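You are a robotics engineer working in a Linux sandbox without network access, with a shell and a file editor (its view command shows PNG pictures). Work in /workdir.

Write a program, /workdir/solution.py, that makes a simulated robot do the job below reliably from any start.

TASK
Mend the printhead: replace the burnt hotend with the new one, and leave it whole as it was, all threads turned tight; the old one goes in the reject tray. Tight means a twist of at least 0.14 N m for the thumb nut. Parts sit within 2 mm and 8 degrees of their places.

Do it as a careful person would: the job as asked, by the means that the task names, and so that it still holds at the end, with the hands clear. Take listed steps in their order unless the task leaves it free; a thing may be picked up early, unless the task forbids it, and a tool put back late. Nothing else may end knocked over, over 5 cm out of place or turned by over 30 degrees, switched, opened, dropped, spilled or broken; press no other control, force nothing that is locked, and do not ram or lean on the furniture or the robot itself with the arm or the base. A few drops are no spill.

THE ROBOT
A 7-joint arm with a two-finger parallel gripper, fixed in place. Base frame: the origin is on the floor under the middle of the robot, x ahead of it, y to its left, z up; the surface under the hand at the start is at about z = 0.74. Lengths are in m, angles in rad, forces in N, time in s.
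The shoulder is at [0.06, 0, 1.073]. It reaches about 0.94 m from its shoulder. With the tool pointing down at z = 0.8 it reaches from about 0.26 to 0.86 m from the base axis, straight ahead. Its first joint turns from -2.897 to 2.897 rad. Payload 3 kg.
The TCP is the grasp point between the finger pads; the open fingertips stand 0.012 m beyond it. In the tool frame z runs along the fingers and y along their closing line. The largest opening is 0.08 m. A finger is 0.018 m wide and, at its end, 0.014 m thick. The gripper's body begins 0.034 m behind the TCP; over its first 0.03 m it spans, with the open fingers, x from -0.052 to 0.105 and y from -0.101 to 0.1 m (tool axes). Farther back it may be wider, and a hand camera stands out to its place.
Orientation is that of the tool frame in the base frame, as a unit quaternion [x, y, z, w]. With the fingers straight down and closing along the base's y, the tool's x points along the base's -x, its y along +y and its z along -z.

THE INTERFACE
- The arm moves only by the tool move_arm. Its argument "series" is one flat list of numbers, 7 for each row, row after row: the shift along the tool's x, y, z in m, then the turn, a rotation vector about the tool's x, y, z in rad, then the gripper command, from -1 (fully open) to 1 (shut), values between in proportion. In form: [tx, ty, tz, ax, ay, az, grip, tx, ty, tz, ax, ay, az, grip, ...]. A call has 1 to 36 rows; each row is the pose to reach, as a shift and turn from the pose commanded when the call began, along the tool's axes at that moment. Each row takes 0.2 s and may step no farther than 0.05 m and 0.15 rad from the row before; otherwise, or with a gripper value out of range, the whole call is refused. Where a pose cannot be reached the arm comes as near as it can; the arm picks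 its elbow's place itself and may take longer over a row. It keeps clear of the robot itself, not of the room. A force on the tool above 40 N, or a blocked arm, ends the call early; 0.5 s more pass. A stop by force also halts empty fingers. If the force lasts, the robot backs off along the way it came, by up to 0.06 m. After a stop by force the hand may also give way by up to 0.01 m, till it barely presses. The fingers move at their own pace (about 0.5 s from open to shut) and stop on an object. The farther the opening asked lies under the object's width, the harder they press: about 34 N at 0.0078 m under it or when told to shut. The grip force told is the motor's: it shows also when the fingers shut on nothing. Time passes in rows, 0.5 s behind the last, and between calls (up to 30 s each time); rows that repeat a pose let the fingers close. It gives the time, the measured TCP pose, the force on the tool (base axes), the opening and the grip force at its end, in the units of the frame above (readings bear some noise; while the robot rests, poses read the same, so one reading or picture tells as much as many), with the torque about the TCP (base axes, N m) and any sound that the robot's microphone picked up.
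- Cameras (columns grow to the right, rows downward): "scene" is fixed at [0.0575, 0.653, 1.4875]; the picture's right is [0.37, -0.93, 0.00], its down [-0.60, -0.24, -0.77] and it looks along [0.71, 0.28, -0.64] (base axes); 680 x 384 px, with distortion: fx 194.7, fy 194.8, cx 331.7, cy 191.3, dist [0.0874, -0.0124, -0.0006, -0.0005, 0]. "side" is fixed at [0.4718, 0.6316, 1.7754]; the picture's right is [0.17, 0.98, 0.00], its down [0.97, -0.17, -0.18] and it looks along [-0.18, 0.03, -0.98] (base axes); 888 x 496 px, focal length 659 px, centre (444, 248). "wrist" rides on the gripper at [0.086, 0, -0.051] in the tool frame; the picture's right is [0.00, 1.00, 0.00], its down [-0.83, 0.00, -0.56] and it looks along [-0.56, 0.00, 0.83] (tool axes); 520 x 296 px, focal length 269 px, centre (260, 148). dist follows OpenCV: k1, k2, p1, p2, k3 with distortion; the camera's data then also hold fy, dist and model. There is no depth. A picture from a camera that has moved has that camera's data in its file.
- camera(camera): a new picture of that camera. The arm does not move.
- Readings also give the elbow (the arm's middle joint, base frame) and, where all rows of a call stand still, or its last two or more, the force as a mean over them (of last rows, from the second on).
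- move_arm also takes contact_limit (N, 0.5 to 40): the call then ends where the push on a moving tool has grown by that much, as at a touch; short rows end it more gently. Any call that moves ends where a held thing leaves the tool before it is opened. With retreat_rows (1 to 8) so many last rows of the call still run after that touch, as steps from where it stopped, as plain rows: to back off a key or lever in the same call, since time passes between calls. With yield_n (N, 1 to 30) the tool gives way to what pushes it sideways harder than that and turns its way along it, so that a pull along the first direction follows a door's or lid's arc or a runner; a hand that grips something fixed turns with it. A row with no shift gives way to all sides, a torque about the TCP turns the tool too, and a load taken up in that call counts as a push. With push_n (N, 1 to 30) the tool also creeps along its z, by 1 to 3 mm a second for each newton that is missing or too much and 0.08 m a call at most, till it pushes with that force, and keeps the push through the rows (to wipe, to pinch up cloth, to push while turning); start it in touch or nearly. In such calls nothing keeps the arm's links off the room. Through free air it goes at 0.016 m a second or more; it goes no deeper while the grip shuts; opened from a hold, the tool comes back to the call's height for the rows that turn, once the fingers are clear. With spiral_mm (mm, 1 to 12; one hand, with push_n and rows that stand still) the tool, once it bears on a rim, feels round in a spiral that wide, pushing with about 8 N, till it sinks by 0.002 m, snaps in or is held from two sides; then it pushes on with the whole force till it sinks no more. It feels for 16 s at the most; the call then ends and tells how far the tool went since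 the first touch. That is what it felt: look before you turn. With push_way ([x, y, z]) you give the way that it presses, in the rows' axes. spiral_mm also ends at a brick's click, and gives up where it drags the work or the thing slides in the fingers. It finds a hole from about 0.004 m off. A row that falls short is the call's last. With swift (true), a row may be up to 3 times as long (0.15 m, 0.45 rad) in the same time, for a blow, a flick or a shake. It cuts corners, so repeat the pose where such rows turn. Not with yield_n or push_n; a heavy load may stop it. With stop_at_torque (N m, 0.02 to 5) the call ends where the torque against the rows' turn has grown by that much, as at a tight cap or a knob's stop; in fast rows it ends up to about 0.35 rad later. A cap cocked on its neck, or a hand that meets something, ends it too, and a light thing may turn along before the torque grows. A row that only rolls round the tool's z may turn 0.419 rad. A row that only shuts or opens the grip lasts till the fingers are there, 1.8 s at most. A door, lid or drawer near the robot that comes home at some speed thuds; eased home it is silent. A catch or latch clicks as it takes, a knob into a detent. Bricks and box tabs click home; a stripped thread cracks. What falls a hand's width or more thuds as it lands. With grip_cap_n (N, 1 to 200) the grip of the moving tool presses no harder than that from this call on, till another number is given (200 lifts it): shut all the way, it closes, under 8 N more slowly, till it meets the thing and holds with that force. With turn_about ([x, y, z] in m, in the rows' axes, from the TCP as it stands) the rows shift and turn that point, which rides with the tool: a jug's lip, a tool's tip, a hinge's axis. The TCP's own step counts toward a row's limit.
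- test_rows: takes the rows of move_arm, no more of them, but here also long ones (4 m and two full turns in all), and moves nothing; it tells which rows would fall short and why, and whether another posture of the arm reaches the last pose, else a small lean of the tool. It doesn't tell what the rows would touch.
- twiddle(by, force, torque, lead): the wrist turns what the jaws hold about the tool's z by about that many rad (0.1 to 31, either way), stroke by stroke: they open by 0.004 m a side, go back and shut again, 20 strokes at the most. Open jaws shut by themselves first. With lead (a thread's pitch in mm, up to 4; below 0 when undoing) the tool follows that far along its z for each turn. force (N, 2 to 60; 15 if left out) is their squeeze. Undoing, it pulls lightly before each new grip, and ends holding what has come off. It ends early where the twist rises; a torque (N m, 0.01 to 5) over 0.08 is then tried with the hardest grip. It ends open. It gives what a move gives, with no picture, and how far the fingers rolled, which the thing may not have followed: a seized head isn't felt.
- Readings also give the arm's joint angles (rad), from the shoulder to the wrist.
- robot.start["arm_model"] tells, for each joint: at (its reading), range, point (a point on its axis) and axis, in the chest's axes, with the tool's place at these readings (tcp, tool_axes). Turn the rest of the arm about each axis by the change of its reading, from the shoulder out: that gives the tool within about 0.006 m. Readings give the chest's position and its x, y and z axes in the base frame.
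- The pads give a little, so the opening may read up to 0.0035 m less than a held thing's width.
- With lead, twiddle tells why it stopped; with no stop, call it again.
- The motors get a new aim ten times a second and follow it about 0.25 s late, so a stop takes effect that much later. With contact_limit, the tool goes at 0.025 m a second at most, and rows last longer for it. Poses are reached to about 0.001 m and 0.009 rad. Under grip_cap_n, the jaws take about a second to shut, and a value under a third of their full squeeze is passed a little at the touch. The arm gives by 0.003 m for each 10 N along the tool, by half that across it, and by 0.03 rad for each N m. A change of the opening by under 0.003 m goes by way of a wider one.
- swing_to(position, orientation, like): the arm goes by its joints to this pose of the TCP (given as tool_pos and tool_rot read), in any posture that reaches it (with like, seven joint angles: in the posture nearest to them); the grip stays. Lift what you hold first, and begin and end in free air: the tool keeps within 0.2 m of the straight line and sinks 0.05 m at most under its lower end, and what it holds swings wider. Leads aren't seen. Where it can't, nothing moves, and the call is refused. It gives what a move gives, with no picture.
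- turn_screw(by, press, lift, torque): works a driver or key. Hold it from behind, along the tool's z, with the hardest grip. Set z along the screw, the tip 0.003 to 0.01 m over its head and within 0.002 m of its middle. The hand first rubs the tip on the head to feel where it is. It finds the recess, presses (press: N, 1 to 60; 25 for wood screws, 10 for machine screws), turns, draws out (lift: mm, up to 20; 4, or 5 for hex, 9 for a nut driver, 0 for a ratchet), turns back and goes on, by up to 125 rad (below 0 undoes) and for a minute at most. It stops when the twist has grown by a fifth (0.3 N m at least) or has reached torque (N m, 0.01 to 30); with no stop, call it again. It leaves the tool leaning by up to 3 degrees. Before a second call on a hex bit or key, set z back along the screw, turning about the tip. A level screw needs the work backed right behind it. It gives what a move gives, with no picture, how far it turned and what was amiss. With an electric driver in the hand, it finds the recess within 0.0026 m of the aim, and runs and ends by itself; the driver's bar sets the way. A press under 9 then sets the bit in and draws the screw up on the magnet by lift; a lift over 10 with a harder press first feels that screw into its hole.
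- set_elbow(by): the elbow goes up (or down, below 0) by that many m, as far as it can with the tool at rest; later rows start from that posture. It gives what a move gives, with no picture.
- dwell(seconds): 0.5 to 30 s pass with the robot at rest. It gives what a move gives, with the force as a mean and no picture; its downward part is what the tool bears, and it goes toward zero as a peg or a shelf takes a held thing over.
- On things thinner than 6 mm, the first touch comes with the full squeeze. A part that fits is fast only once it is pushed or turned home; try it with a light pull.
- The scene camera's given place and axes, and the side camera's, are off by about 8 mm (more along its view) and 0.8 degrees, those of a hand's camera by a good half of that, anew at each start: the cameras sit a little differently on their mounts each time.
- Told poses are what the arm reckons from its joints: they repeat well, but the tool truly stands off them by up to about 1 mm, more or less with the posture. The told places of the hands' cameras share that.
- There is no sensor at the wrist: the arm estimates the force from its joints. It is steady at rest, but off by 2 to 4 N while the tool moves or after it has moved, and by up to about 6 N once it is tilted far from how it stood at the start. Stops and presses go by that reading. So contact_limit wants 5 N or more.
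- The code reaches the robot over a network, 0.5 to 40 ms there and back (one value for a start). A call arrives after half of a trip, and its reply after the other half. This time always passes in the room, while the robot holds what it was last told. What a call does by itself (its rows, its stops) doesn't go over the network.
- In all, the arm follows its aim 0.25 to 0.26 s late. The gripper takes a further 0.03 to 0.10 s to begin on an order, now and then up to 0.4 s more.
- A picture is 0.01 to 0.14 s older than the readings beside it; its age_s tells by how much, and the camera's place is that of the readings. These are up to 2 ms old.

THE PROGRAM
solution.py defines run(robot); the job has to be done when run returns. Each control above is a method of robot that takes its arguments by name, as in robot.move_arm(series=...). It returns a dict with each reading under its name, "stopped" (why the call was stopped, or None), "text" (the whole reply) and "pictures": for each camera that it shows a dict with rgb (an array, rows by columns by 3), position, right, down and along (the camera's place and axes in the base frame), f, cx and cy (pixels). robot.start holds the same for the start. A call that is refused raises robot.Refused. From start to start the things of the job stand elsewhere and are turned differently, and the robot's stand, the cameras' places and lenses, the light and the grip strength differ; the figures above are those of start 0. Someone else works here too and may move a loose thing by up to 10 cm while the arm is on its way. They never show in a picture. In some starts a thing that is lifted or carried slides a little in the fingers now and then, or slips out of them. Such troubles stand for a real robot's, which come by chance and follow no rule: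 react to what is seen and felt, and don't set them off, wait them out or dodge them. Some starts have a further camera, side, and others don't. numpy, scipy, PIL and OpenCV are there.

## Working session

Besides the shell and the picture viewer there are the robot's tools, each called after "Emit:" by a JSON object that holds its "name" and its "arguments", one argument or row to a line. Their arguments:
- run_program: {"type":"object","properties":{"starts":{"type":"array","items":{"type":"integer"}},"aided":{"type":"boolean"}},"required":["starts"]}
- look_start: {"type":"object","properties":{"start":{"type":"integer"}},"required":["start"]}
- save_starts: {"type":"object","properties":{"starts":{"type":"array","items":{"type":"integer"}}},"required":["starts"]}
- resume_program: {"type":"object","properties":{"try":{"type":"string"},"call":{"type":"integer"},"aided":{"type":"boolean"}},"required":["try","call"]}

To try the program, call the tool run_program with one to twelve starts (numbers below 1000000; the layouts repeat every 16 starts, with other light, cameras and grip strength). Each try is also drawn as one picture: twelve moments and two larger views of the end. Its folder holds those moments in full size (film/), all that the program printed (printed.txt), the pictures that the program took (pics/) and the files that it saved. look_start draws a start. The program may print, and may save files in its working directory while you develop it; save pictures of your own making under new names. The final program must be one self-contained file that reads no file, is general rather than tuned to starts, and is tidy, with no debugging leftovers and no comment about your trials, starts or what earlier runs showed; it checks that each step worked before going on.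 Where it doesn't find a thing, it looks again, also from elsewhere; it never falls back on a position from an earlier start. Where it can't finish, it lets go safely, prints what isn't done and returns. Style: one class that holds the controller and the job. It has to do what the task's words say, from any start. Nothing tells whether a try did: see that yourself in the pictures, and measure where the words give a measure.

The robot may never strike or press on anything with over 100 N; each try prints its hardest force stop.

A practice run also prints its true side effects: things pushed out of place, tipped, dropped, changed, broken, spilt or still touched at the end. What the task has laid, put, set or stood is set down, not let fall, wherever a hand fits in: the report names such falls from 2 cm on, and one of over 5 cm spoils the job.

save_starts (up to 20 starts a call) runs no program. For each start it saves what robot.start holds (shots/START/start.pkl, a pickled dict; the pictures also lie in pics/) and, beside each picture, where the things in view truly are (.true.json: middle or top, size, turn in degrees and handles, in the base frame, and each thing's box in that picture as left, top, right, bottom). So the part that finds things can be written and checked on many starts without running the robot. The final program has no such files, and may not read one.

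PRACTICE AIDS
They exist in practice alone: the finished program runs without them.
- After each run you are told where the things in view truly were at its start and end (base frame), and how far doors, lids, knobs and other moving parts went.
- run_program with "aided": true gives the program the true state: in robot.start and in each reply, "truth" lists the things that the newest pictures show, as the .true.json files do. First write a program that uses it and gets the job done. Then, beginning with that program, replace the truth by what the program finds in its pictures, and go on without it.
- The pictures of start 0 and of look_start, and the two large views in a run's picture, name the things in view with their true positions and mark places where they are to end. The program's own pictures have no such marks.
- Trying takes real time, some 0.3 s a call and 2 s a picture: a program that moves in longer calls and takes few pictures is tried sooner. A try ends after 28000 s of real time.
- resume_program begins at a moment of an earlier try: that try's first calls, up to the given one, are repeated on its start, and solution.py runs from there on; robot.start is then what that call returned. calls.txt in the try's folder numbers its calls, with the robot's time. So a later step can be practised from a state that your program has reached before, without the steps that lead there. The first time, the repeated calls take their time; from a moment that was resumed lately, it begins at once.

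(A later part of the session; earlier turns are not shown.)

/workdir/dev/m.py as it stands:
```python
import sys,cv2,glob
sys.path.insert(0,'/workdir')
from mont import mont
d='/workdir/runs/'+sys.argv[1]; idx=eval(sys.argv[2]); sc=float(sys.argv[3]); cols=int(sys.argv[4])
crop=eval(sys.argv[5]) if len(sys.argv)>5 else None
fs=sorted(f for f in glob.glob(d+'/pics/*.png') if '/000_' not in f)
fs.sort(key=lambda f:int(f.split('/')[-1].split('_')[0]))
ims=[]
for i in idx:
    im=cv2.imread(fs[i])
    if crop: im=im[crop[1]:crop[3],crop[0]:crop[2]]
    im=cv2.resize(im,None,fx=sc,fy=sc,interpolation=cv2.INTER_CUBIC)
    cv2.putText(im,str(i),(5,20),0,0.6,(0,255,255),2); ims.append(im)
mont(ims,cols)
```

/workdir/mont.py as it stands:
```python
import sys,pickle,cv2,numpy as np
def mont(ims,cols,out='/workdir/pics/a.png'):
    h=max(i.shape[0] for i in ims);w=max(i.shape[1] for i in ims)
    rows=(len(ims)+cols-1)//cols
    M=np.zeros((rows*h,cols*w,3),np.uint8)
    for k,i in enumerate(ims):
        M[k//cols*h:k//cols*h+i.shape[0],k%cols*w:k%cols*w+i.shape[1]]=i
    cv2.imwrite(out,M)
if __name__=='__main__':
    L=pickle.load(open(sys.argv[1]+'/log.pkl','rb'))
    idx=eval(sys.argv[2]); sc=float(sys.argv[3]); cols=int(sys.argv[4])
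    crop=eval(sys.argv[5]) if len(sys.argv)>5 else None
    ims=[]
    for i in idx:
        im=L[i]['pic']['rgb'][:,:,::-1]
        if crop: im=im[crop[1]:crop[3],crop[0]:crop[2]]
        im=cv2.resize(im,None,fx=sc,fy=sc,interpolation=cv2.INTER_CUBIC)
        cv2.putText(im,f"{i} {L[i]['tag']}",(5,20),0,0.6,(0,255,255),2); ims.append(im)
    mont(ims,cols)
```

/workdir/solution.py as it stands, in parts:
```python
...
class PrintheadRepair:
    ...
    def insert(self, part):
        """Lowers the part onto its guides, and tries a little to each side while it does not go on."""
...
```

Emit:
{"name": "run_program", "arguments": {
  "starts": [234,235,236,237,238,239,240,241,242,243,252,253]
}}

```text
start 234: the program ran to its end; ended at 912 s after 585 calls; force stops 0; side effects: none; picture: runs/033_start234/film.png
truly, at the start (base frame, m): new hotend middle [0.331, 0.591, 0.761], turned -10.0 degrees; hotend clamp middle [0.526, 0.611, 0.783], turned -45.0 degrees; cooling fan middle [0.506, 0.591, 0.792], turned -45.0 degrees; slatted cowl middle [0.511, 0.596, 0.791], turned -45.0 degrees; thumb nut middle [0.503, 0.637, 0.8], turned -45.0 degrees; thumb nut middle [0.52, 0.555, 0.8], turned -45.0 degrees; head tray top [0.599, 0.464, 0.744], turned -53.0 degrees; planet gear middle [0.711, 0.378, 0.747], turned -11.0 degrees; reject tray middle [0.599, 0.464, 0.752], turned -53.0 degrees; planet gear middle [0.774, 0.336, 0.747], turned -28.0 degrees; planet gear middle [0.817, 0.272, 0.747], turned -45.0 degrees
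truly, at the end (base frame, m): new hotend middle [0.511, 0.596, 0.776], turned -45.0 degrees; hotend clamp middle [0.526, 0.611, 0.783], turned -45.0 degrees; cooling fan middle [0.506, 0.591, 0.792], turned -46.0 degrees; slatted cowl middle [0.512, 0.596, 0.791], turned -45.0 degrees; thumb nut middle [0.503, 0.637, 0.8], turned 146.0 degrees; thumb nut middle [0.52, 0.555, 0.8], turned 151.0 degrees; burnt hotend middle [0.6, 0.465, 0.755], turned -45.0 degrees; head tray top [0.6, 0.464, 0.744], turned -53.0 degrees; reject tray middle [0.6, 0.464, 0.752], turned -53.0 degrees; planet gear middle [0.711, 0.378, 0.747], turned -11.0 degrees; planet gear middle [0.774, 0.336, 0.747], turned -28.0 degrees; ring gear middle [0.866, 0.421, 0.747], turned -45.0 degrees; planet gear middle [0.817, 0.272, 0.747], turned -45.0 degrees; hotend rest middle [0.335, 0.606, 0.752], turned -12.0 degrees; printhead leaflet middle [0.859, 0.773, 0.873], turned -39.0 degrees
The printhead is mended.

start 235: the program ran to its end; ended at 975 s after 623 calls; force stops 0; side effects: none; picture: runs/033_start235/film.png
truly, at the start (base frame, m): new hotend middle [0.269, 0.708, 0.752], turned -148.0 degrees; hotend clamp middle [0.385, 0.682, 0.783], turned -45.0 degrees; cooling fan middle [0.365, 0.662, 0.792], turned -45.0 degrees; slatted cowl middle [0.37, 0.667, 0.791], turned -45.0 degrees; thumb nut middle [0.361, 0.708, 0.8], turned -45.0 degrees; thumb nut middle [0.378, 0.626, 0.8], turned -45.0 degrees; head tray top [0.399, 0.531, 0.744], turned -166.0 degrees; reject tray middle [0.399, 0.531, 0.752], turned -166.0 degrees; planet gear middle [0.569, 0.449, 0.747], turned -11.0 degrees; planet gear middle [0.633, 0.407, 0.747], turned -28.0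 degrees; planet gear middle [0.675, 0.343, 0.747], turned -45.0 degrees; ring gear middle [0.725, 0.491, 0.747], turned -45.0 degrees
truly, at the end (base frame, m): new hotend middle [0.369, 0.667, 0.776], turned -45.0 degrees; hotend clamp middle [0.385, 0.682, 0.783], turned -45.0 degrees; cooling fan middle [0.365, 0.662, 0.792], turned -45.0 degrees; slatted cowl middle [0.37, 0.667, 0.791], turned -45.0 degrees; thumb nut middle [0.361, 0.708, 0.8], turned 167.0 degrees; thumb nut middle [0.378, 0.626, 0.8], turned 171.0 degrees; burnt hotend middle [0.401, 0.531, 0.755], turned -15.0 degrees; head tray top [0.399, 0.532, 0.744], turned -166.0 degrees; reject tray middle [0.399, 0.532, 0.752], turned -166.0 degrees; planet gear middle [0.569, 0.449, 0.747], turned -11.0 degrees; planet gear middle [0.633, 0.407, 0.747], turned -28.0 degrees; hotend rest middle [0.19, 0.716, 0.752], turned -57.0 degrees; ring gear middle [0.725, 0.491, 0.747], turned -45.0 degrees
Trying to fit the cowl: the cowl is not where it was
The printhead is mended.

start 236: the program ran to its end; ended at 1067 s after 677 calls; force stops 0; side effects: none; picture: runs/033_start236/film.png
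truly, at the start (base frame, m): new hotend middle [0.216, 0.476, 0.751], turned -115.0 degrees; hotend clamp middle [0.42, 0.576, 0.783], turned -45.0 degrees; cooling fan middle [0.4, 0.556, 0.792], turned -45.0 degrees; slatted cowl middle [0.405, 0.561, 0.791], turned -45.0 degrees; thumb nut middle [0.397, 0.602, 0.8], turned -45.0 degrees; thumb nut middle [0.414, 0.52, 0.8], turned -45.0 degrees; head tray top [0.478, 0.388, 0.744], turned -28.0 degrees; hotend rest middle [0.21, 0.564, 0.752], turned -47.0 degrees
truly, at the end (base frame, m): new hotend middle [0.405, 0.56, 0.776], turned -45.0 degrees; hotend clamp middle [0.42, 0.576, 0.783], turned -45.0 degrees; cooling fan middle [0.4, 0.556, 0.792], turned -45.0 degrees; slatted cowl middle [0.405, 0.561, 0.791], turned -45.0 degrees; thumb nut middle [0.397, 0.602, 0.8], turned -163.0 degrees; thumb nut middle [0.414, 0.52, 0.8], turned -144.0 degrees; burnt hotend middle [0.478, 0.388, 0.755], turned -45.0 degrees; head tray top [0.478, 0.388, 0.744], turned -28.0 degrees; reject tray middle [0.478, 0.388, 0.752], turned -28.0 degrees; planet gear middle [0.605, 0.343, 0.747], turned -11.0 degrees; planet gear middle [0.668, 0.301, 0.747], turned -28.0 degrees; planet gear middle [0.711, 0.237, 0.747], turned -45.0 degrees; ring gear middle [0.76, 0.386, 0.747], turned -45.0 degrees; hotend rest middle [0.21, 0.564, 0.752], turned -47.0 degrees; printhead leaflet middle [0.564, 0.743, 0.873], turned -35.0 degrees
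Trying to take off the front thumb nut: the front thumb nut slipped out of the fingers
Trying to take off the rear thumb nut: the rear thumb nut slipped out of the fingers
The printhead is mended.

start 237: the program ran to its end; ended at 963 s after 611 calls; force stops 0; side effects: none; picture: runs/033_start237/film.png
truly, at the start (base frame, m): new hotend middle [0.259, 0.507, 0.762], turned 139.0 degrees; hotend clamp middle [0.455, 0.54, 0.783], turned -45.0 degrees; cooling fan middle [0.436, 0.52, 0.792], turned -45.0 degrees; slatted cowl middle [0.441, 0.525, 0.791], turned -45.0 degrees; thumb nut middle [0.432, 0.566, 0.8], turned -45.0 degrees; thumb nut middle [0.449, 0.484, 0.8], turned -45.0 degrees; head tray top [0.567, 0.494, 0.744], turned -35.0 degrees; hotend rest middle [0.285, 0.564, 0.752], turned -83.0 degrees; reject tray middle [0.567, 0.494, 0.752], turned -35.0 degrees
truly, at the end (base frame, m): new hotend middle [0.44, 0.525, 0.776], turned -45.0 degrees; hotend clamp middle [0.455, 0.541, 0.783], turned -45.0 degrees; cooling fan middle [0.436, 0.521, 0.792], turned -45.0 degrees; slatted cowl middle [0.441, 0.526, 0.791], turned -45.0 degrees; thumb nut middle [0.432, 0.566, 0.8], turned 147.0 degrees; thumb nut middle [0.449, 0.484, 0.8], turned 150.0 degrees; burnt hotend middle [0.567, 0.496, 0.755], turned -45.0 degrees; head tray top [0.567, 0.494, 0.744], turned -35.0 degrees; reject tray middle [0.567, 0.494, 0.752], turned -35.0 degrees; printhead leaflet middle [0.617, 0.702, 0.873], turned -46.0 degrees; planet gear middle [0.64, 0.308, 0.747], turned -11.0 degrees; planet gear middle [0.704, 0.265, 0.747], turned -28.0 degrees; hotend rest middle [0.285, 0.564, 0.752], turned -83.0 degrees; ring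 gear middle [0.795, 0.35, 0.747], turned -45.0 degrees; planet gear middle [0.746, 0.201, 0.747], turned -45.0 degrees
Trying to take off the clamp: the clamp slipped out of the fingers
The printhead is mended.

start 238: the program ran to its end; ended at 1088 s after 683 calls; force stops 0; side effects: none; picture: runs/033_start238/film.png
truly, at the start (base frame, m): new hotend middle [0.289, 0.693, 0.751], turned -132.0 degrees; hotend clamp middle [0.42, 0.646, 0.783], turned -45.0 degrees; cooling fan middle [0.4, 0.627, 0.792], turned -45.0 degrees; slatted cowl middle [0.405, 0.631, 0.791], turned -45.0 degrees; thumb nut middle [0.397, 0.673, 0.8], turned -45.0 degrees; thumb nut middle [0.414, 0.591, 0.8], turned -45.0 degrees; burnt hotend middle [0.405, 0.631, 0.776], turned -45.0 degrees; head tray top [0.554, 0.618, 0.744], turned 139.0 degrees; hotend rest middle [0.204, 0.667, 0.752], turned -23.0 degrees; levelling knob middle [-0.139, 0.585, 0.747], turned 45.0 degrees
truly, at the end (base frame, m): new hotend middle [0.405, 0.631, 0.776], turned -45.0 degrees; hotend clamp middle [0.42, 0.647, 0.783], turned -45.0 degrees; cooling fan middle [0.4, 0.627, 0.792], turned -45.0 degrees; slatted cowl middle [0.406, 0.632, 0.791], turned -45.0 degrees; thumb nut middle [0.397, 0.673, 0.8], turned -18.0 degrees; thumb nut middle [0.414, 0.591, 0.8], turned 144.0 degrees; burnt hotend middle [0.551, 0.621, 0.755], turned -44.0 degrees; head tray top [0.554, 0.618, 0.744], turned 139.0 degrees; reject tray middle [0.554, 0.618, 0.752], turned 139.0 degrees; printhead leaflet middle [0.717, 0.772, 0.873], turned -48.0 degrees; planet gear middle [0.605, 0.414, 0.747], turned -11.0 degrees; planet gear middle [0.668, 0.371, 0.747], turned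 -28.0 degrees; ring gear middle [0.76, 0.456, 0.747], turned -45.0 degrees; hotend rest middle [0.204, 0.667, 0.752], turned -23.0 degrees; planet gear middle [0.711, 0.308, 0.747], turned -45.0 degrees; post cap middle [0.873, 0.414, 0.747], turned -45.0 degrees
Trying to fit the rear thumb nut: the fingers missed the rear thumb nut
The printhead is mended.

start 239: the program ran to its end; ended at 920 s after 582 calls; force stops 0; side effects: none; picture: runs/033_start239/film.png
truly, at the start (base frame, m): new hotend middle [0.437, 0.669, 0.751], turned -123.0 degrees; hotend clamp middle [0.526, 0.611, 0.783], turned -45.0 degrees; cooling fan middle [0.506, 0.591, 0.792], turned -45.0 degrees; slatted cowl middle [0.511, 0.596, 0.791], turned -45.0 degrees; thumb nut middle [0.503, 0.637, 0.8], turned -45.0 degrees; thumb nut middle [0.52, 0.555, 0.8], turned -45.0 degrees; head tray top [0.631, 0.469, 0.744], turned -149.0 degrees; levelling knob middle [-0.033, 0.549, 0.747], turned 45.0 degrees; levelling knob middle [-0.093, 0.489, 0.747], turned 45.0 degrees
truly, at the end (base frame, m): new hotend middle [0.511, 0.596, 0.776], turned -45.0 degrees; hotend clamp middle [0.526, 0.611, 0.783], turned -44.0 degrees; cooling fan middle [0.506, 0.591, 0.792], turned -46.0 degrees; slatted cowl middle [0.511, 0.597, 0.791], turned -45.0 degrees; thumb nut middle [0.503, 0.637, 0.8], turned 151.0 degrees; thumb nut middle [0.52, 0.555, 0.8], turned 151.0 degrees; burnt hotend middle [0.632, 0.47, 0.755], turned -15.0 degrees; head tray top [0.632, 0.47, 0.744], turned -149.0 degrees; reject tray middle [0.632, 0.47, 0.752], turned -149.0 degrees; planet gear middle [0.711, 0.378, 0.747], turned -11.0 degrees; planet gear middle [0.774,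 0.336, 0.747], turned -28.0 degrees; ring gear middle [0.866, 0.421, 0.747], turned -45.0 degrees; planet gear middle [0.817, 0.272, 0.747], turned -45.0 degrees; printhead leaflet middle [0.763, 0.802, 0.873], turned -48.0 degrees; hotend rest middle [0.433, 0.75, 0.752], turned -17.0 degrees; post cap middle [0.979, 0.378, 0.747], turned -45.0 degrees
The printhead is mended.

start 240: the program ran to its end; ended at 1000 s after 637 calls; force stops 0; side effects: none; picture: runs/033_start240/film.png
truly, at the start (base frame, m): new hotend middle [0.261, 0.703, 0.751], turned 60.0 degrees; hotend clamp middle [0.42, 0.646, 0.783], turned -45.0 degrees; cooling fan middle [0.4, 0.627, 0.792], turned -45.0 degrees; slatted cowl middle [0.405, 0.631, 0.791], turned -45.0 degrees; thumb nut middle [0.397, 0.673, 0.8], turned -45.0 degrees; thumb nut middle [0.414, 0.591, 0.8], turned -45.0 degrees; head tray top [0.531, 0.504, 0.744], turned -148.0 degrees; levelling knob middle [-0.139, 0.585, 0.747], turned 45.0 degrees; levelling knob middle [-0.196, 0.641, 0.747], turned 45.0 degrees; hotend rest middle [0.3, 0.76, 0.752], turned -34.0 degrees
truly, at the end (base frame, m): new hotend middle [0.405, 0.632, 0.776], turned -45.0 degrees; hotend clamp middle [0.42, 0.647, 0.783], turned -45.0 degrees; cooling fan middle [0.4, 0.627, 0.792], turned -45.0 degrees; slatted cowl middle [0.405, 0.632, 0.791], turned -45.0 degrees; thumb nut middle [0.397, 0.673, 0.8], turned 138.0 degrees; thumb nut middle [0.414, 0.591, 0.8], turned 131.0 degrees; burnt hotend middle [0.533, 0.504, 0.755], turned -15.0 degrees; head tray top [0.531, 0.504, 0.744], turned -148.0 degrees; reject tray middle [0.531, 0.504, 0.752], turned -148.0 degrees; planet gear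 middle [0.605, 0.414, 0.747], turned -11.0 degrees; planet gear middle [0.668, 0.371, 0.747], turned -28.0 degrees; ring gear middle [0.76, 0.456, 0.747], turned -45.0 degrees; planet gear middle [0.711, 0.308, 0.747], turned -45.0 degrees; hotend rest middle [0.3, 0.76, 0.752], turned -34.0 degrees; printhead leaflet middle [0.516, 0.88, 0.873], turned -59.0 degrees; post cap middle [0.873, 0.414, 0.747], turned -45.0 degrees
The printhead is mended.

start 241: the program ran to its end; ended at 963 s after 607 calls; force stops 0; side effects: none; picture: runs/033_start241/film.png
truly, at the start (base frame, m): new hotend middle [0.187, 0.521, 0.751], turned -39.0 degrees; hotend clamp middle [0.385, 0.54, 0.783], turned -45.0 degrees; cooling fan middle [0.365, 0.521, 0.792], turned -45.0 degrees; slatted cowl middle [0.37, 0.525, 0.791], turned -45.0 degrees; thumb nut middle [0.361, 0.566, 0.8], turned -45.0 degrees; thumb nut middle [0.378, 0.484, 0.8], turned -45.0 degrees; head tray top [0.499, 0.503, 0.744], turned -114.0 degrees; hotend rest middle [0.243, 0.446, 0.752], turned -63.0 degrees
truly, at the end (base frame, m): new hotend middle [0.37, 0.525, 0.776], turned 135.0 degrees; hotend clamp middle [0.385, 0.54, 0.783], turned -45.0 degrees; cooling fan middle [0.365, 0.521, 0.792], turned -45.0 degrees; slatted cowl middle [0.37, 0.525, 0.791], turned -45.0 degrees; thumb nut middle [0.361, 0.566, 0.8], turned 166.0 degrees; thumb nut middle [0.378, 0.484, 0.8], turned 144.0 degrees; burnt hotend middle [0.5, 0.502, 0.755], turned -75.0 degrees; head tray top [0.499, 0.503, 0.744], turned -114.0 degrees; reject tray middle [0.499, 0.503, 0.752], turned -114.0 degrees; planet gear middle [0.569, 0.308, 0.747], turned -11.0 degrees; printhead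 leaflet middle [0.639, 0.718, 0.873], turned -33.0 degrees; planet gear middle [0.633, 0.265, 0.747], turned -28.0 degrees; ring gear middle [0.725, 0.35, 0.747], turned -45.0 degrees; hotend rest middle [0.243, 0.446, 0.752], turned -63.0 degrees; planet gear middle [0.675, 0.202, 0.747], turned -45.0 degrees; post cap middle [0.838, 0.308, 0.747], turned -45.0 degrees
Trying to take off the fan: the fan slipped out of the fingers
The printhead is mended.

start 242: the program ran to its end; ended at 1038 s after 646 calls; force stops 0; side effects: none; picture: runs/033_start242/film.png
truly, at the start (base frame, m): new hotend middle [0.447, 0.765, 0.751], turned 11.0 degrees; hotend clamp middle [0.491, 0.646, 0.783], turned -45.0 degrees; cooling fan middle [0.471, 0.626, 0.792], turned -45.0 degrees; slatted cowl middle [0.476, 0.631, 0.791], turned -45.0 degrees; thumb nut middle [0.467, 0.672, 0.8], turned -45.0 degrees; thumb nut middle [0.484, 0.59, 0.8], turned -45.0 degrees; head tray top [0.606, 0.529, 0.744], turned -143.0 degrees
truly, at the end (base frame, m): new hotend middle [0.476, 0.631, 0.776], turned -45.0 degrees; hotend clamp middle [0.491, 0.646, 0.783], turned -45.0 degrees; cooling fan middle [0.471, 0.627, 0.792], turned -45.0 degrees; slatted cowl middle [0.476, 0.632, 0.791], turned -45.0 degrees; thumb nut middle [0.467, 0.672, 0.8], turned 134.0 degrees; thumb nut middle [0.484, 0.59, 0.8], turned -102.0 degrees; burnt hotend middle [0.605, 0.531, 0.755], turned -105.0 degrees; head tray top [0.606, 0.529, 0.744], turned -143.0 degrees; reject tray middle [0.606, 0.529, 0.752], turned -143.0 degrees; planet gear middle [0.675, 0.414, 0.747], turned -11.0 degrees; planet gear middle [0.739, 0.371, 0.747], turned -28.0 degrees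; ring gear middle [0.831, 0.456, 0.747], turned -45.0 degrees; planet gear middle [0.781, 0.307, 0.747], turned -45.0 degrees; printhead leaflet middle [0.779, 0.821, 0.873], turned -59.0 degrees; hotend rest middle [0.388, 0.756, 0.752], turned -82.0 degrees; post cap middle [0.944, 0.414, 0.747], turned -45.0 degrees
Trying to take off the front thumb nut: the front thumb nut slipped out of the fingers
The printhead is mended.

start 243: the program ran to its end; ended at 981 s after 622 calls; force stops 0; side effects: none; picture: runs/033_start243/film.png
truly, at the start (base frame, m): new hotend middle [0.343, 0.773, 0.751], turned 175.0 degrees; hotend clamp middle [0.526, 0.611, 0.783], turned -45.0 degrees; cooling fan middle [0.506, 0.591, 0.792], turned -45.0 degrees; slatted cowl middle [0.511, 0.596, 0.791], turned -45.0 degrees; thumb nut middle [0.503, 0.637, 0.8], turned -45.0 degrees; thumb nut middle [0.52, 0.555, 0.8], turned -45.0 degrees; head tray top [0.516, 0.413, 0.744], turned -49.0 degrees; reject tray middle [0.516, 0.413, 0.752], turned -49.0 degrees; hotend rest middle [0.45, 0.756, 0.752], turned -55.0 degrees
truly, at the end (base frame, m): new hotend middle [0.511, 0.596, 0.776], turned 135.0 degrees; hotend clamp middle [0.526, 0.611, 0.783], turned -45.0 degrees; cooling fan middle [0.506, 0.592, 0.792], turned -45.0 degrees; slatted cowl middle [0.511, 0.597, 0.791], turned -45.0 degrees; thumb nut middle [0.503, 0.637, 0.8], turned 153.0 degrees; thumb nut middle [0.52, 0.555, 0.8], turned 142.0 degrees; burnt hotend middle [0.517, 0.413, 0.755], turned -45.0 degrees; head tray top [0.516, 0.413, 0.744], turned -49.0 degrees; reject tray middle [0.516, 0.413, 0.752], turned -49.0 degrees; planet gear middle [0.711,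 0.378, 0.747], turned -11.0 degrees; planet gear middle [0.774, 0.336, 0.747], turned -28.0 degrees; planet gear middle [0.817, 0.272, 0.747], turned -45.0 degrees; hotend rest middle [0.45, 0.756, 0.752], turned -55.0 degrees; ring gear middle [0.866, 0.421, 0.747], turned -45.0 degrees
The printhead is mended.

start 252: the program ran to its end; ended at 968 s after 617 calls; force stops 0; side effects: none; picture: runs/033_start252/film.png
truly, at the start (base frame, m): new hotend middle [0.216, 0.476, 0.751], turned -115.0 degrees; hotend clamp middle [0.42, 0.576, 0.783], turned -45.0 degrees; cooling fan middle [0.4, 0.556, 0.792], turned -45.0 degrees; slatted cowl middle [0.405, 0.561, 0.791], turned -45.0 degrees; thumb nut middle [0.397, 0.602, 0.8], turned -45.0 degrees; thumb nut middle [0.414, 0.52, 0.8], turned -45.0 degrees; head tray top [0.478, 0.388, 0.744], turned -28.0 degrees; reject tray middle [0.478, 0.388, 0.752], turned -28.0 degrees
truly, at the end (base frame, m): new hotend middle [0.405, 0.561, 0.776], turned -45.0 degrees; hotend clamp middle [0.42, 0.576, 0.783], turned -45.0 degrees; cooling fan middle [0.4, 0.556, 0.792], turned -45.0 degrees; slatted cowl middle [0.405, 0.561, 0.791], turned -45.0 degrees; thumb nut middle [0.397, 0.602, 0.8], turned 168.0 degrees; thumb nut middle [0.414, 0.52, 0.8], turned 143.0 degrees; burnt hotend middle [0.479, 0.391, 0.755], turned -45.0 degrees; head tray top [0.478, 0.388, 0.744], turned -28.0 degrees; reject tray middle [0.478, 0.388, 0.752], turned -28.0 degrees; planet gear middle [0.605, 0.343, 0.747], turned -11.0 degrees; planet gear middle [0.668, 0.3, 0.747], turned -28.0 degrees; planet gear middle [0.711, 0.237, 0.747], turned -45.0 degrees; ring gear middle [0.76,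 0.385, 0.747], turned -45.0 degrees; hotend rest middle [0.21, 0.564, 0.752], turned -47.0 degrees; printhead leaflet middle [0.565, 0.743, 0.873], turned -35.0 degrees
Trying to fit the fan: the fan slipped out of the fingers
The printhead is mended.

start 253: the program ran to its end; ended at 913 s after 589 calls; force stops 0; side effects: none; picture: runs/033_start253/film.png
truly, at the start (base frame, m): new hotend middle [0.259, 0.507, 0.762], turned 139.0 degrees; hotend clamp middle [0.455, 0.54, 0.783], turned -45.0 degrees; cooling fan middle [0.435, 0.521, 0.792], turned -45.0 degrees; slatted cowl middle [0.44, 0.525, 0.791], turned -45.0 degrees; thumb nut middle [0.432, 0.566, 0.8], turned -45.0 degrees; thumb nut middle [0.449, 0.484, 0.8], turned -45.0 degrees; head tray top [0.567, 0.494, 0.744], turned -35.0 degrees; planet gear middle [0.64, 0.308, 0.747], turned -11.0 degrees
truly, at the end (base frame, m): new hotend middle [0.44, 0.524, 0.776], turned -45.0 degrees; hotend clamp middle [0.455, 0.541, 0.783], turned -45.0 degrees; cooling fan middle [0.436, 0.521, 0.792], turned -45.0 degrees; slatted cowl middle [0.441, 0.526, 0.791], turned -45.0 degrees; thumb nut middle [0.432, 0.566, 0.8], turned 152.0 degrees; thumb nut middle [0.449, 0.484, 0.8], turned 153.0 degrees; burnt hotend middle [0.567, 0.496, 0.755], turned -45.0 degrees; head tray top [0.567, 0.495, 0.744], turned -35.0 degrees; reject tray middle [0.567, 0.495, 0.752], turned -35.0 degrees; printhead leaflet middle [0.617, 0.702, 0.873], turned -46.0 degrees; planet gear middle [0.64, 0.308, 0.747], turned -11.0 degrees; planet gear middle [0.704, 0.265, 0.747], turned -28.0 degrees; ring gear middle [0.795, 0.35, 0.747], turned -45.0 degrees; hotend rest middle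 [0.285, 0.564, 0.752], turned -83.0 degrees; planet gear middle [0.746, 0.202, 0.747], turned -45.0 degrees
The printhead is mended.
```

```bash
cd /workdir && md5sum solution.py runs/033_start253/solution.py && cp solution.py keep_final_033.py && grep -nE "open\(['\"]|pickle|truth|import os|np\.load|imread" solution.py; python3 - <<'EOF'
import sys, glob, cv2
sys.path.insert(0, '/workdir')
from mont import mont
ims = []
for d in sorted(glob.glob('/workdir/runs/033_start*')):
    im = cv2.imread(d + '/film.png')[618:, 640:].copy()
    cv2.putText(im, d[-3:], (5, 25), 0, 0.8, (255, 255, 255), 2)
    ims.append(im)
mont(ims, 3)
EOF
cp pics/a.png pics/ends033.png; n=$(grep -c camera runs/033_start238/calls.txt); echo $n; python3 dev/m.py 033_start238 "list(range($n-30,$n))" 0.62 6
```

```text
b0ddaac4001b6c3f32d7bc7d1be1f296  solution.py
b0ddaac4001b6c3f32d7bc7d1be1f296  runs/033_start253/solution.py
86
```

View /workdir/pics/ends033.png

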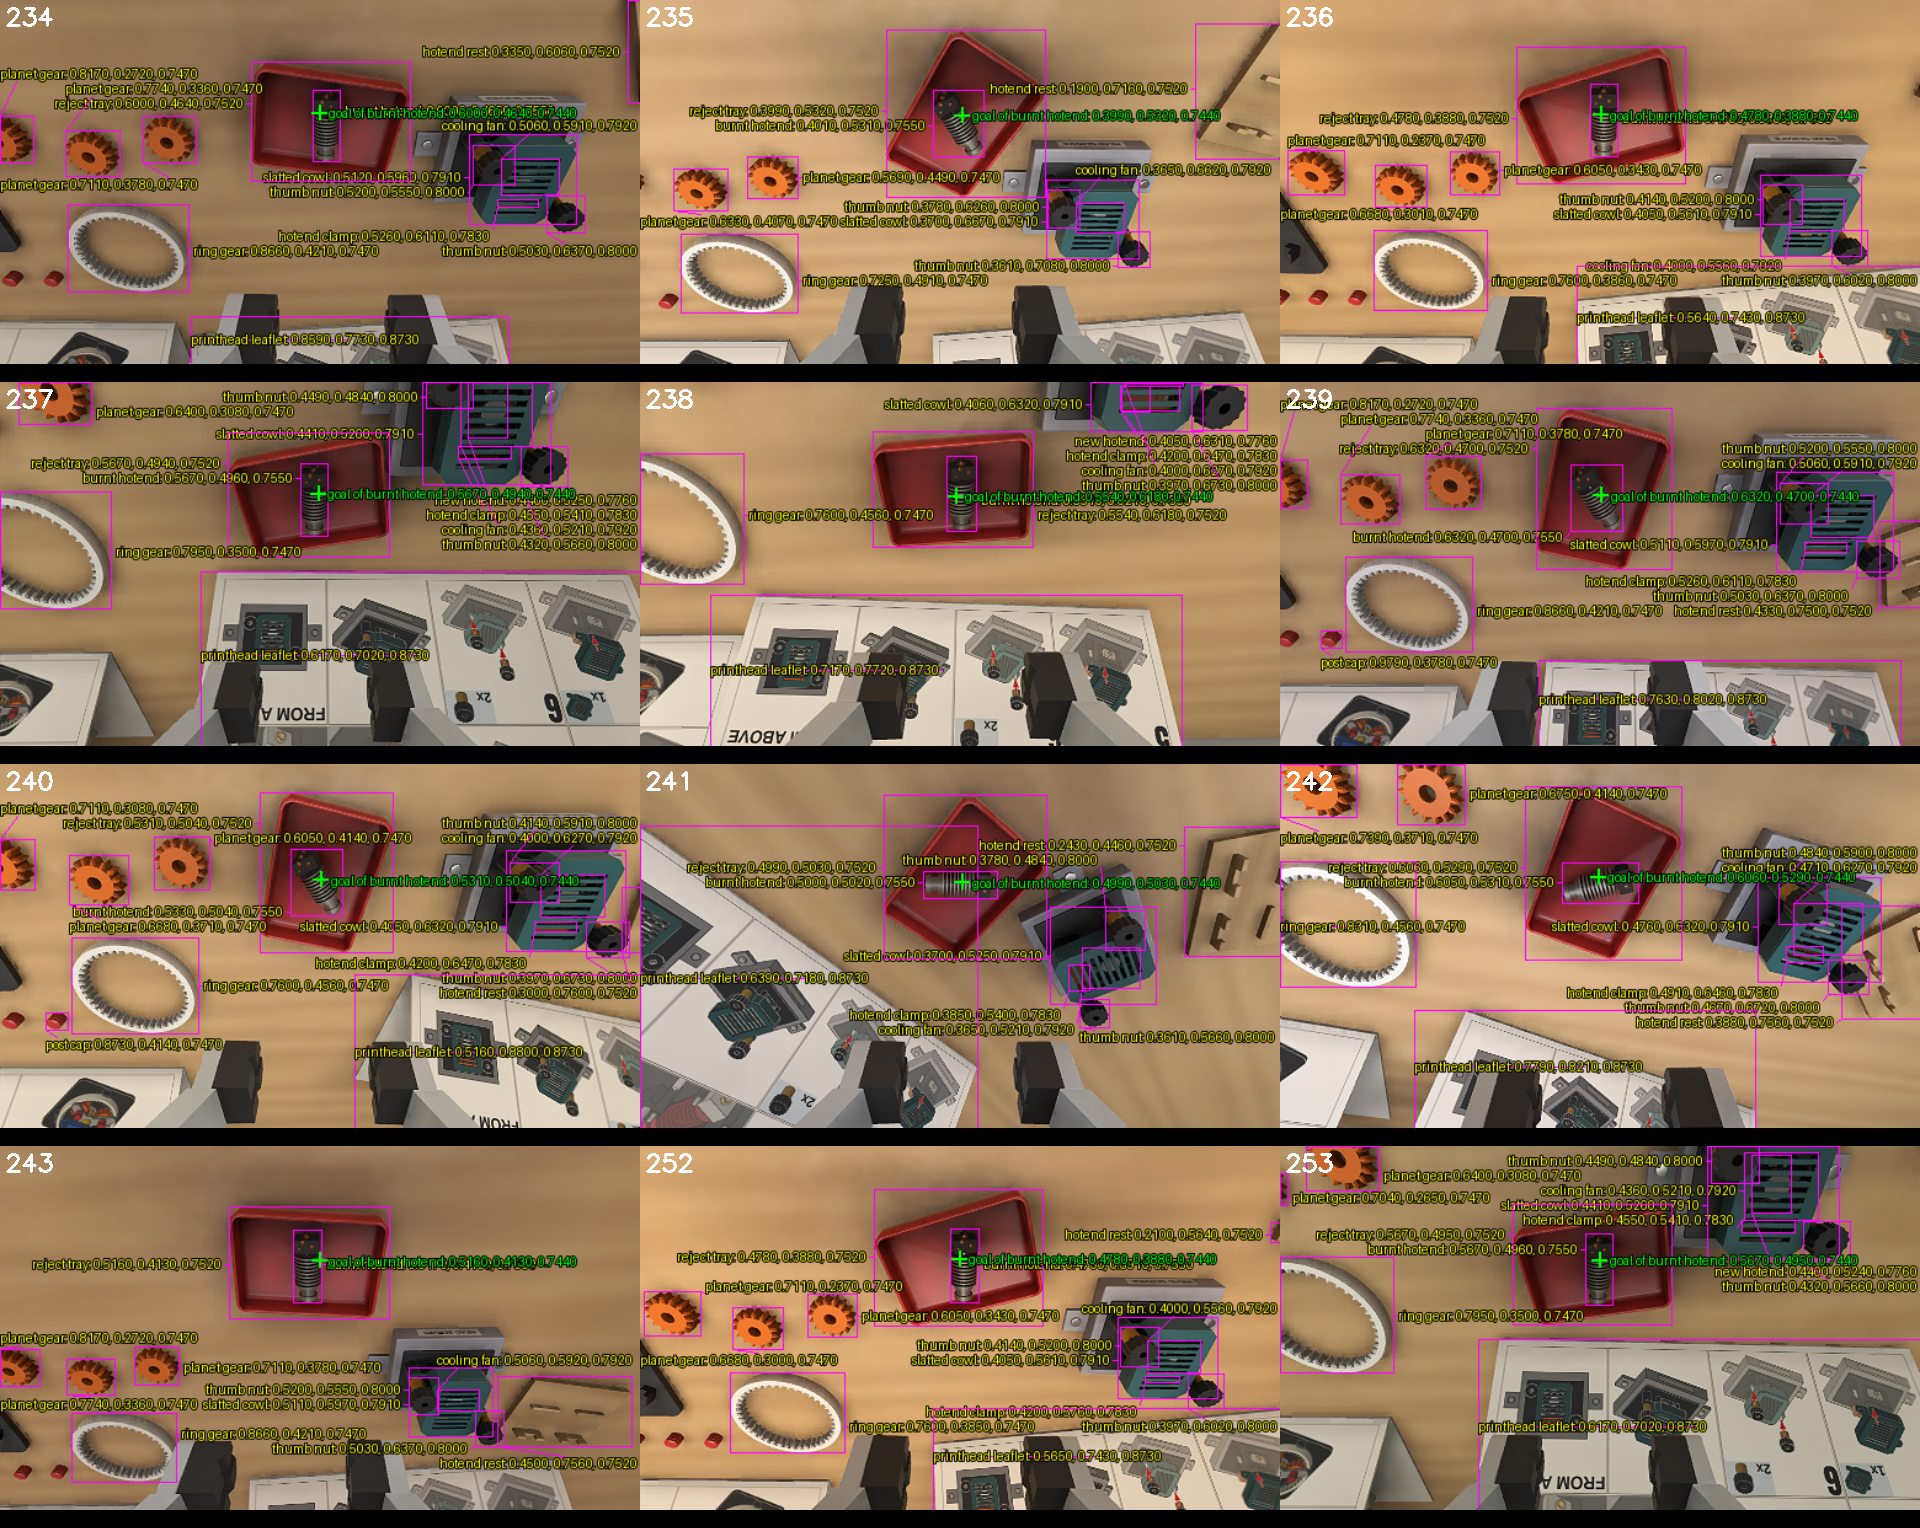

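View /workdir/pics/a.png

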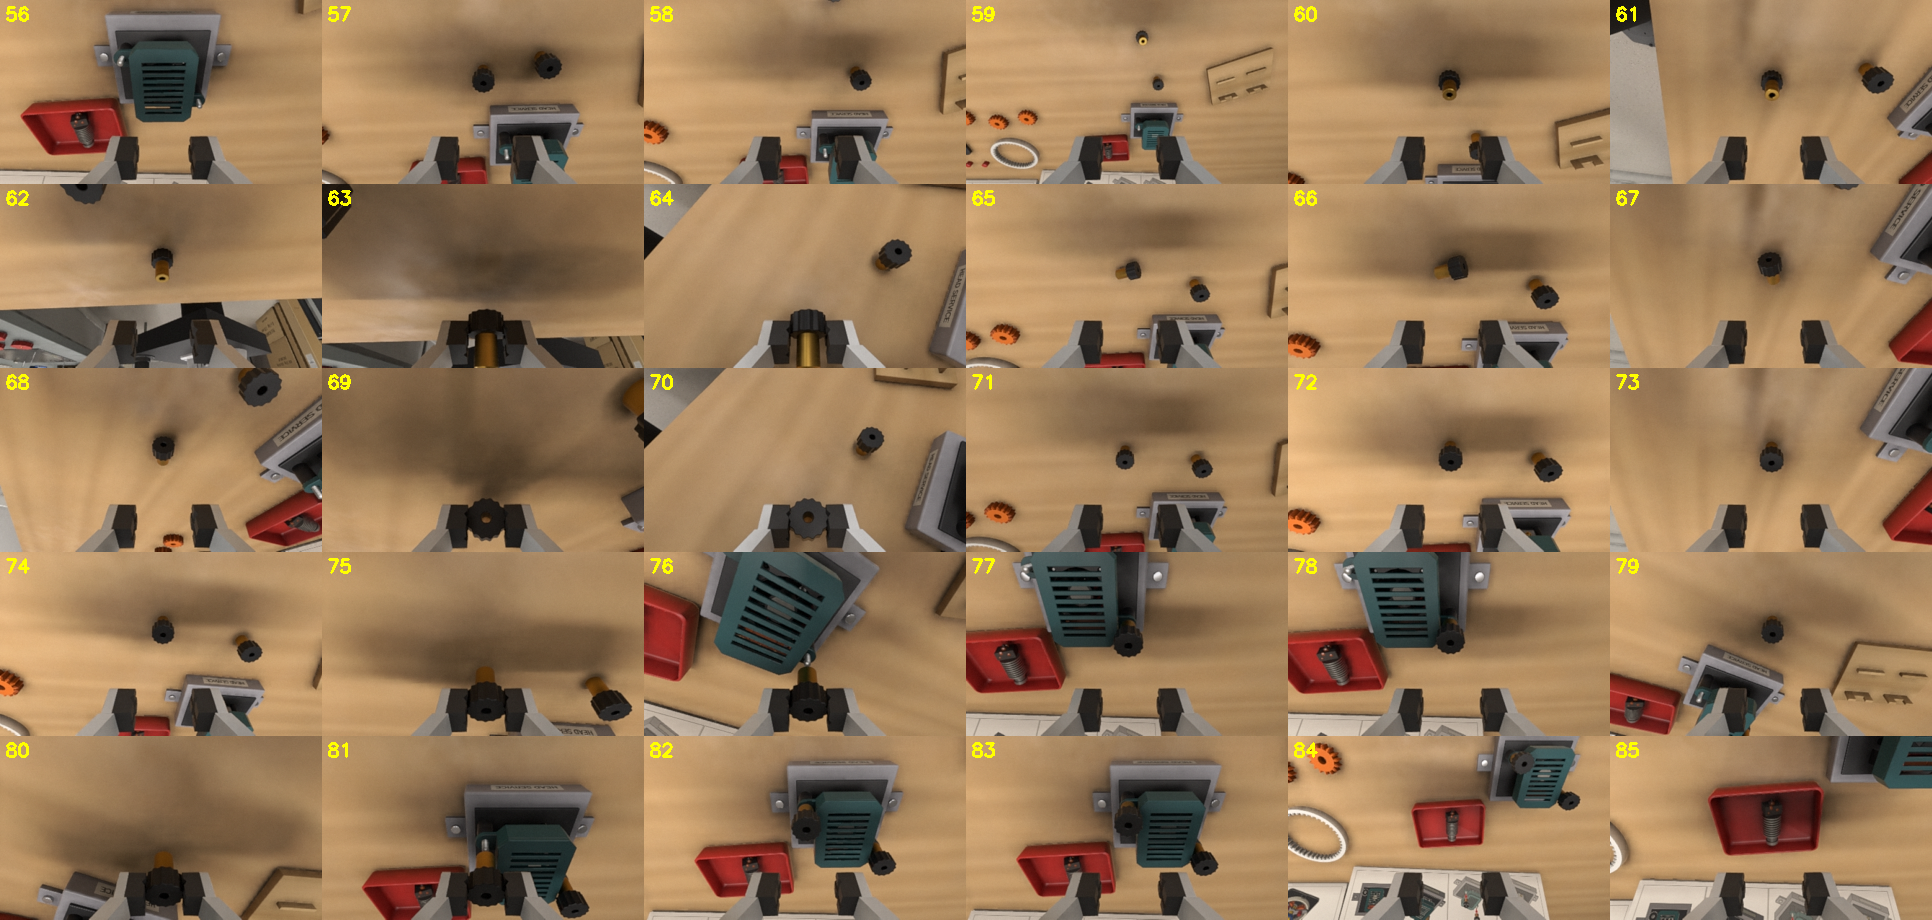

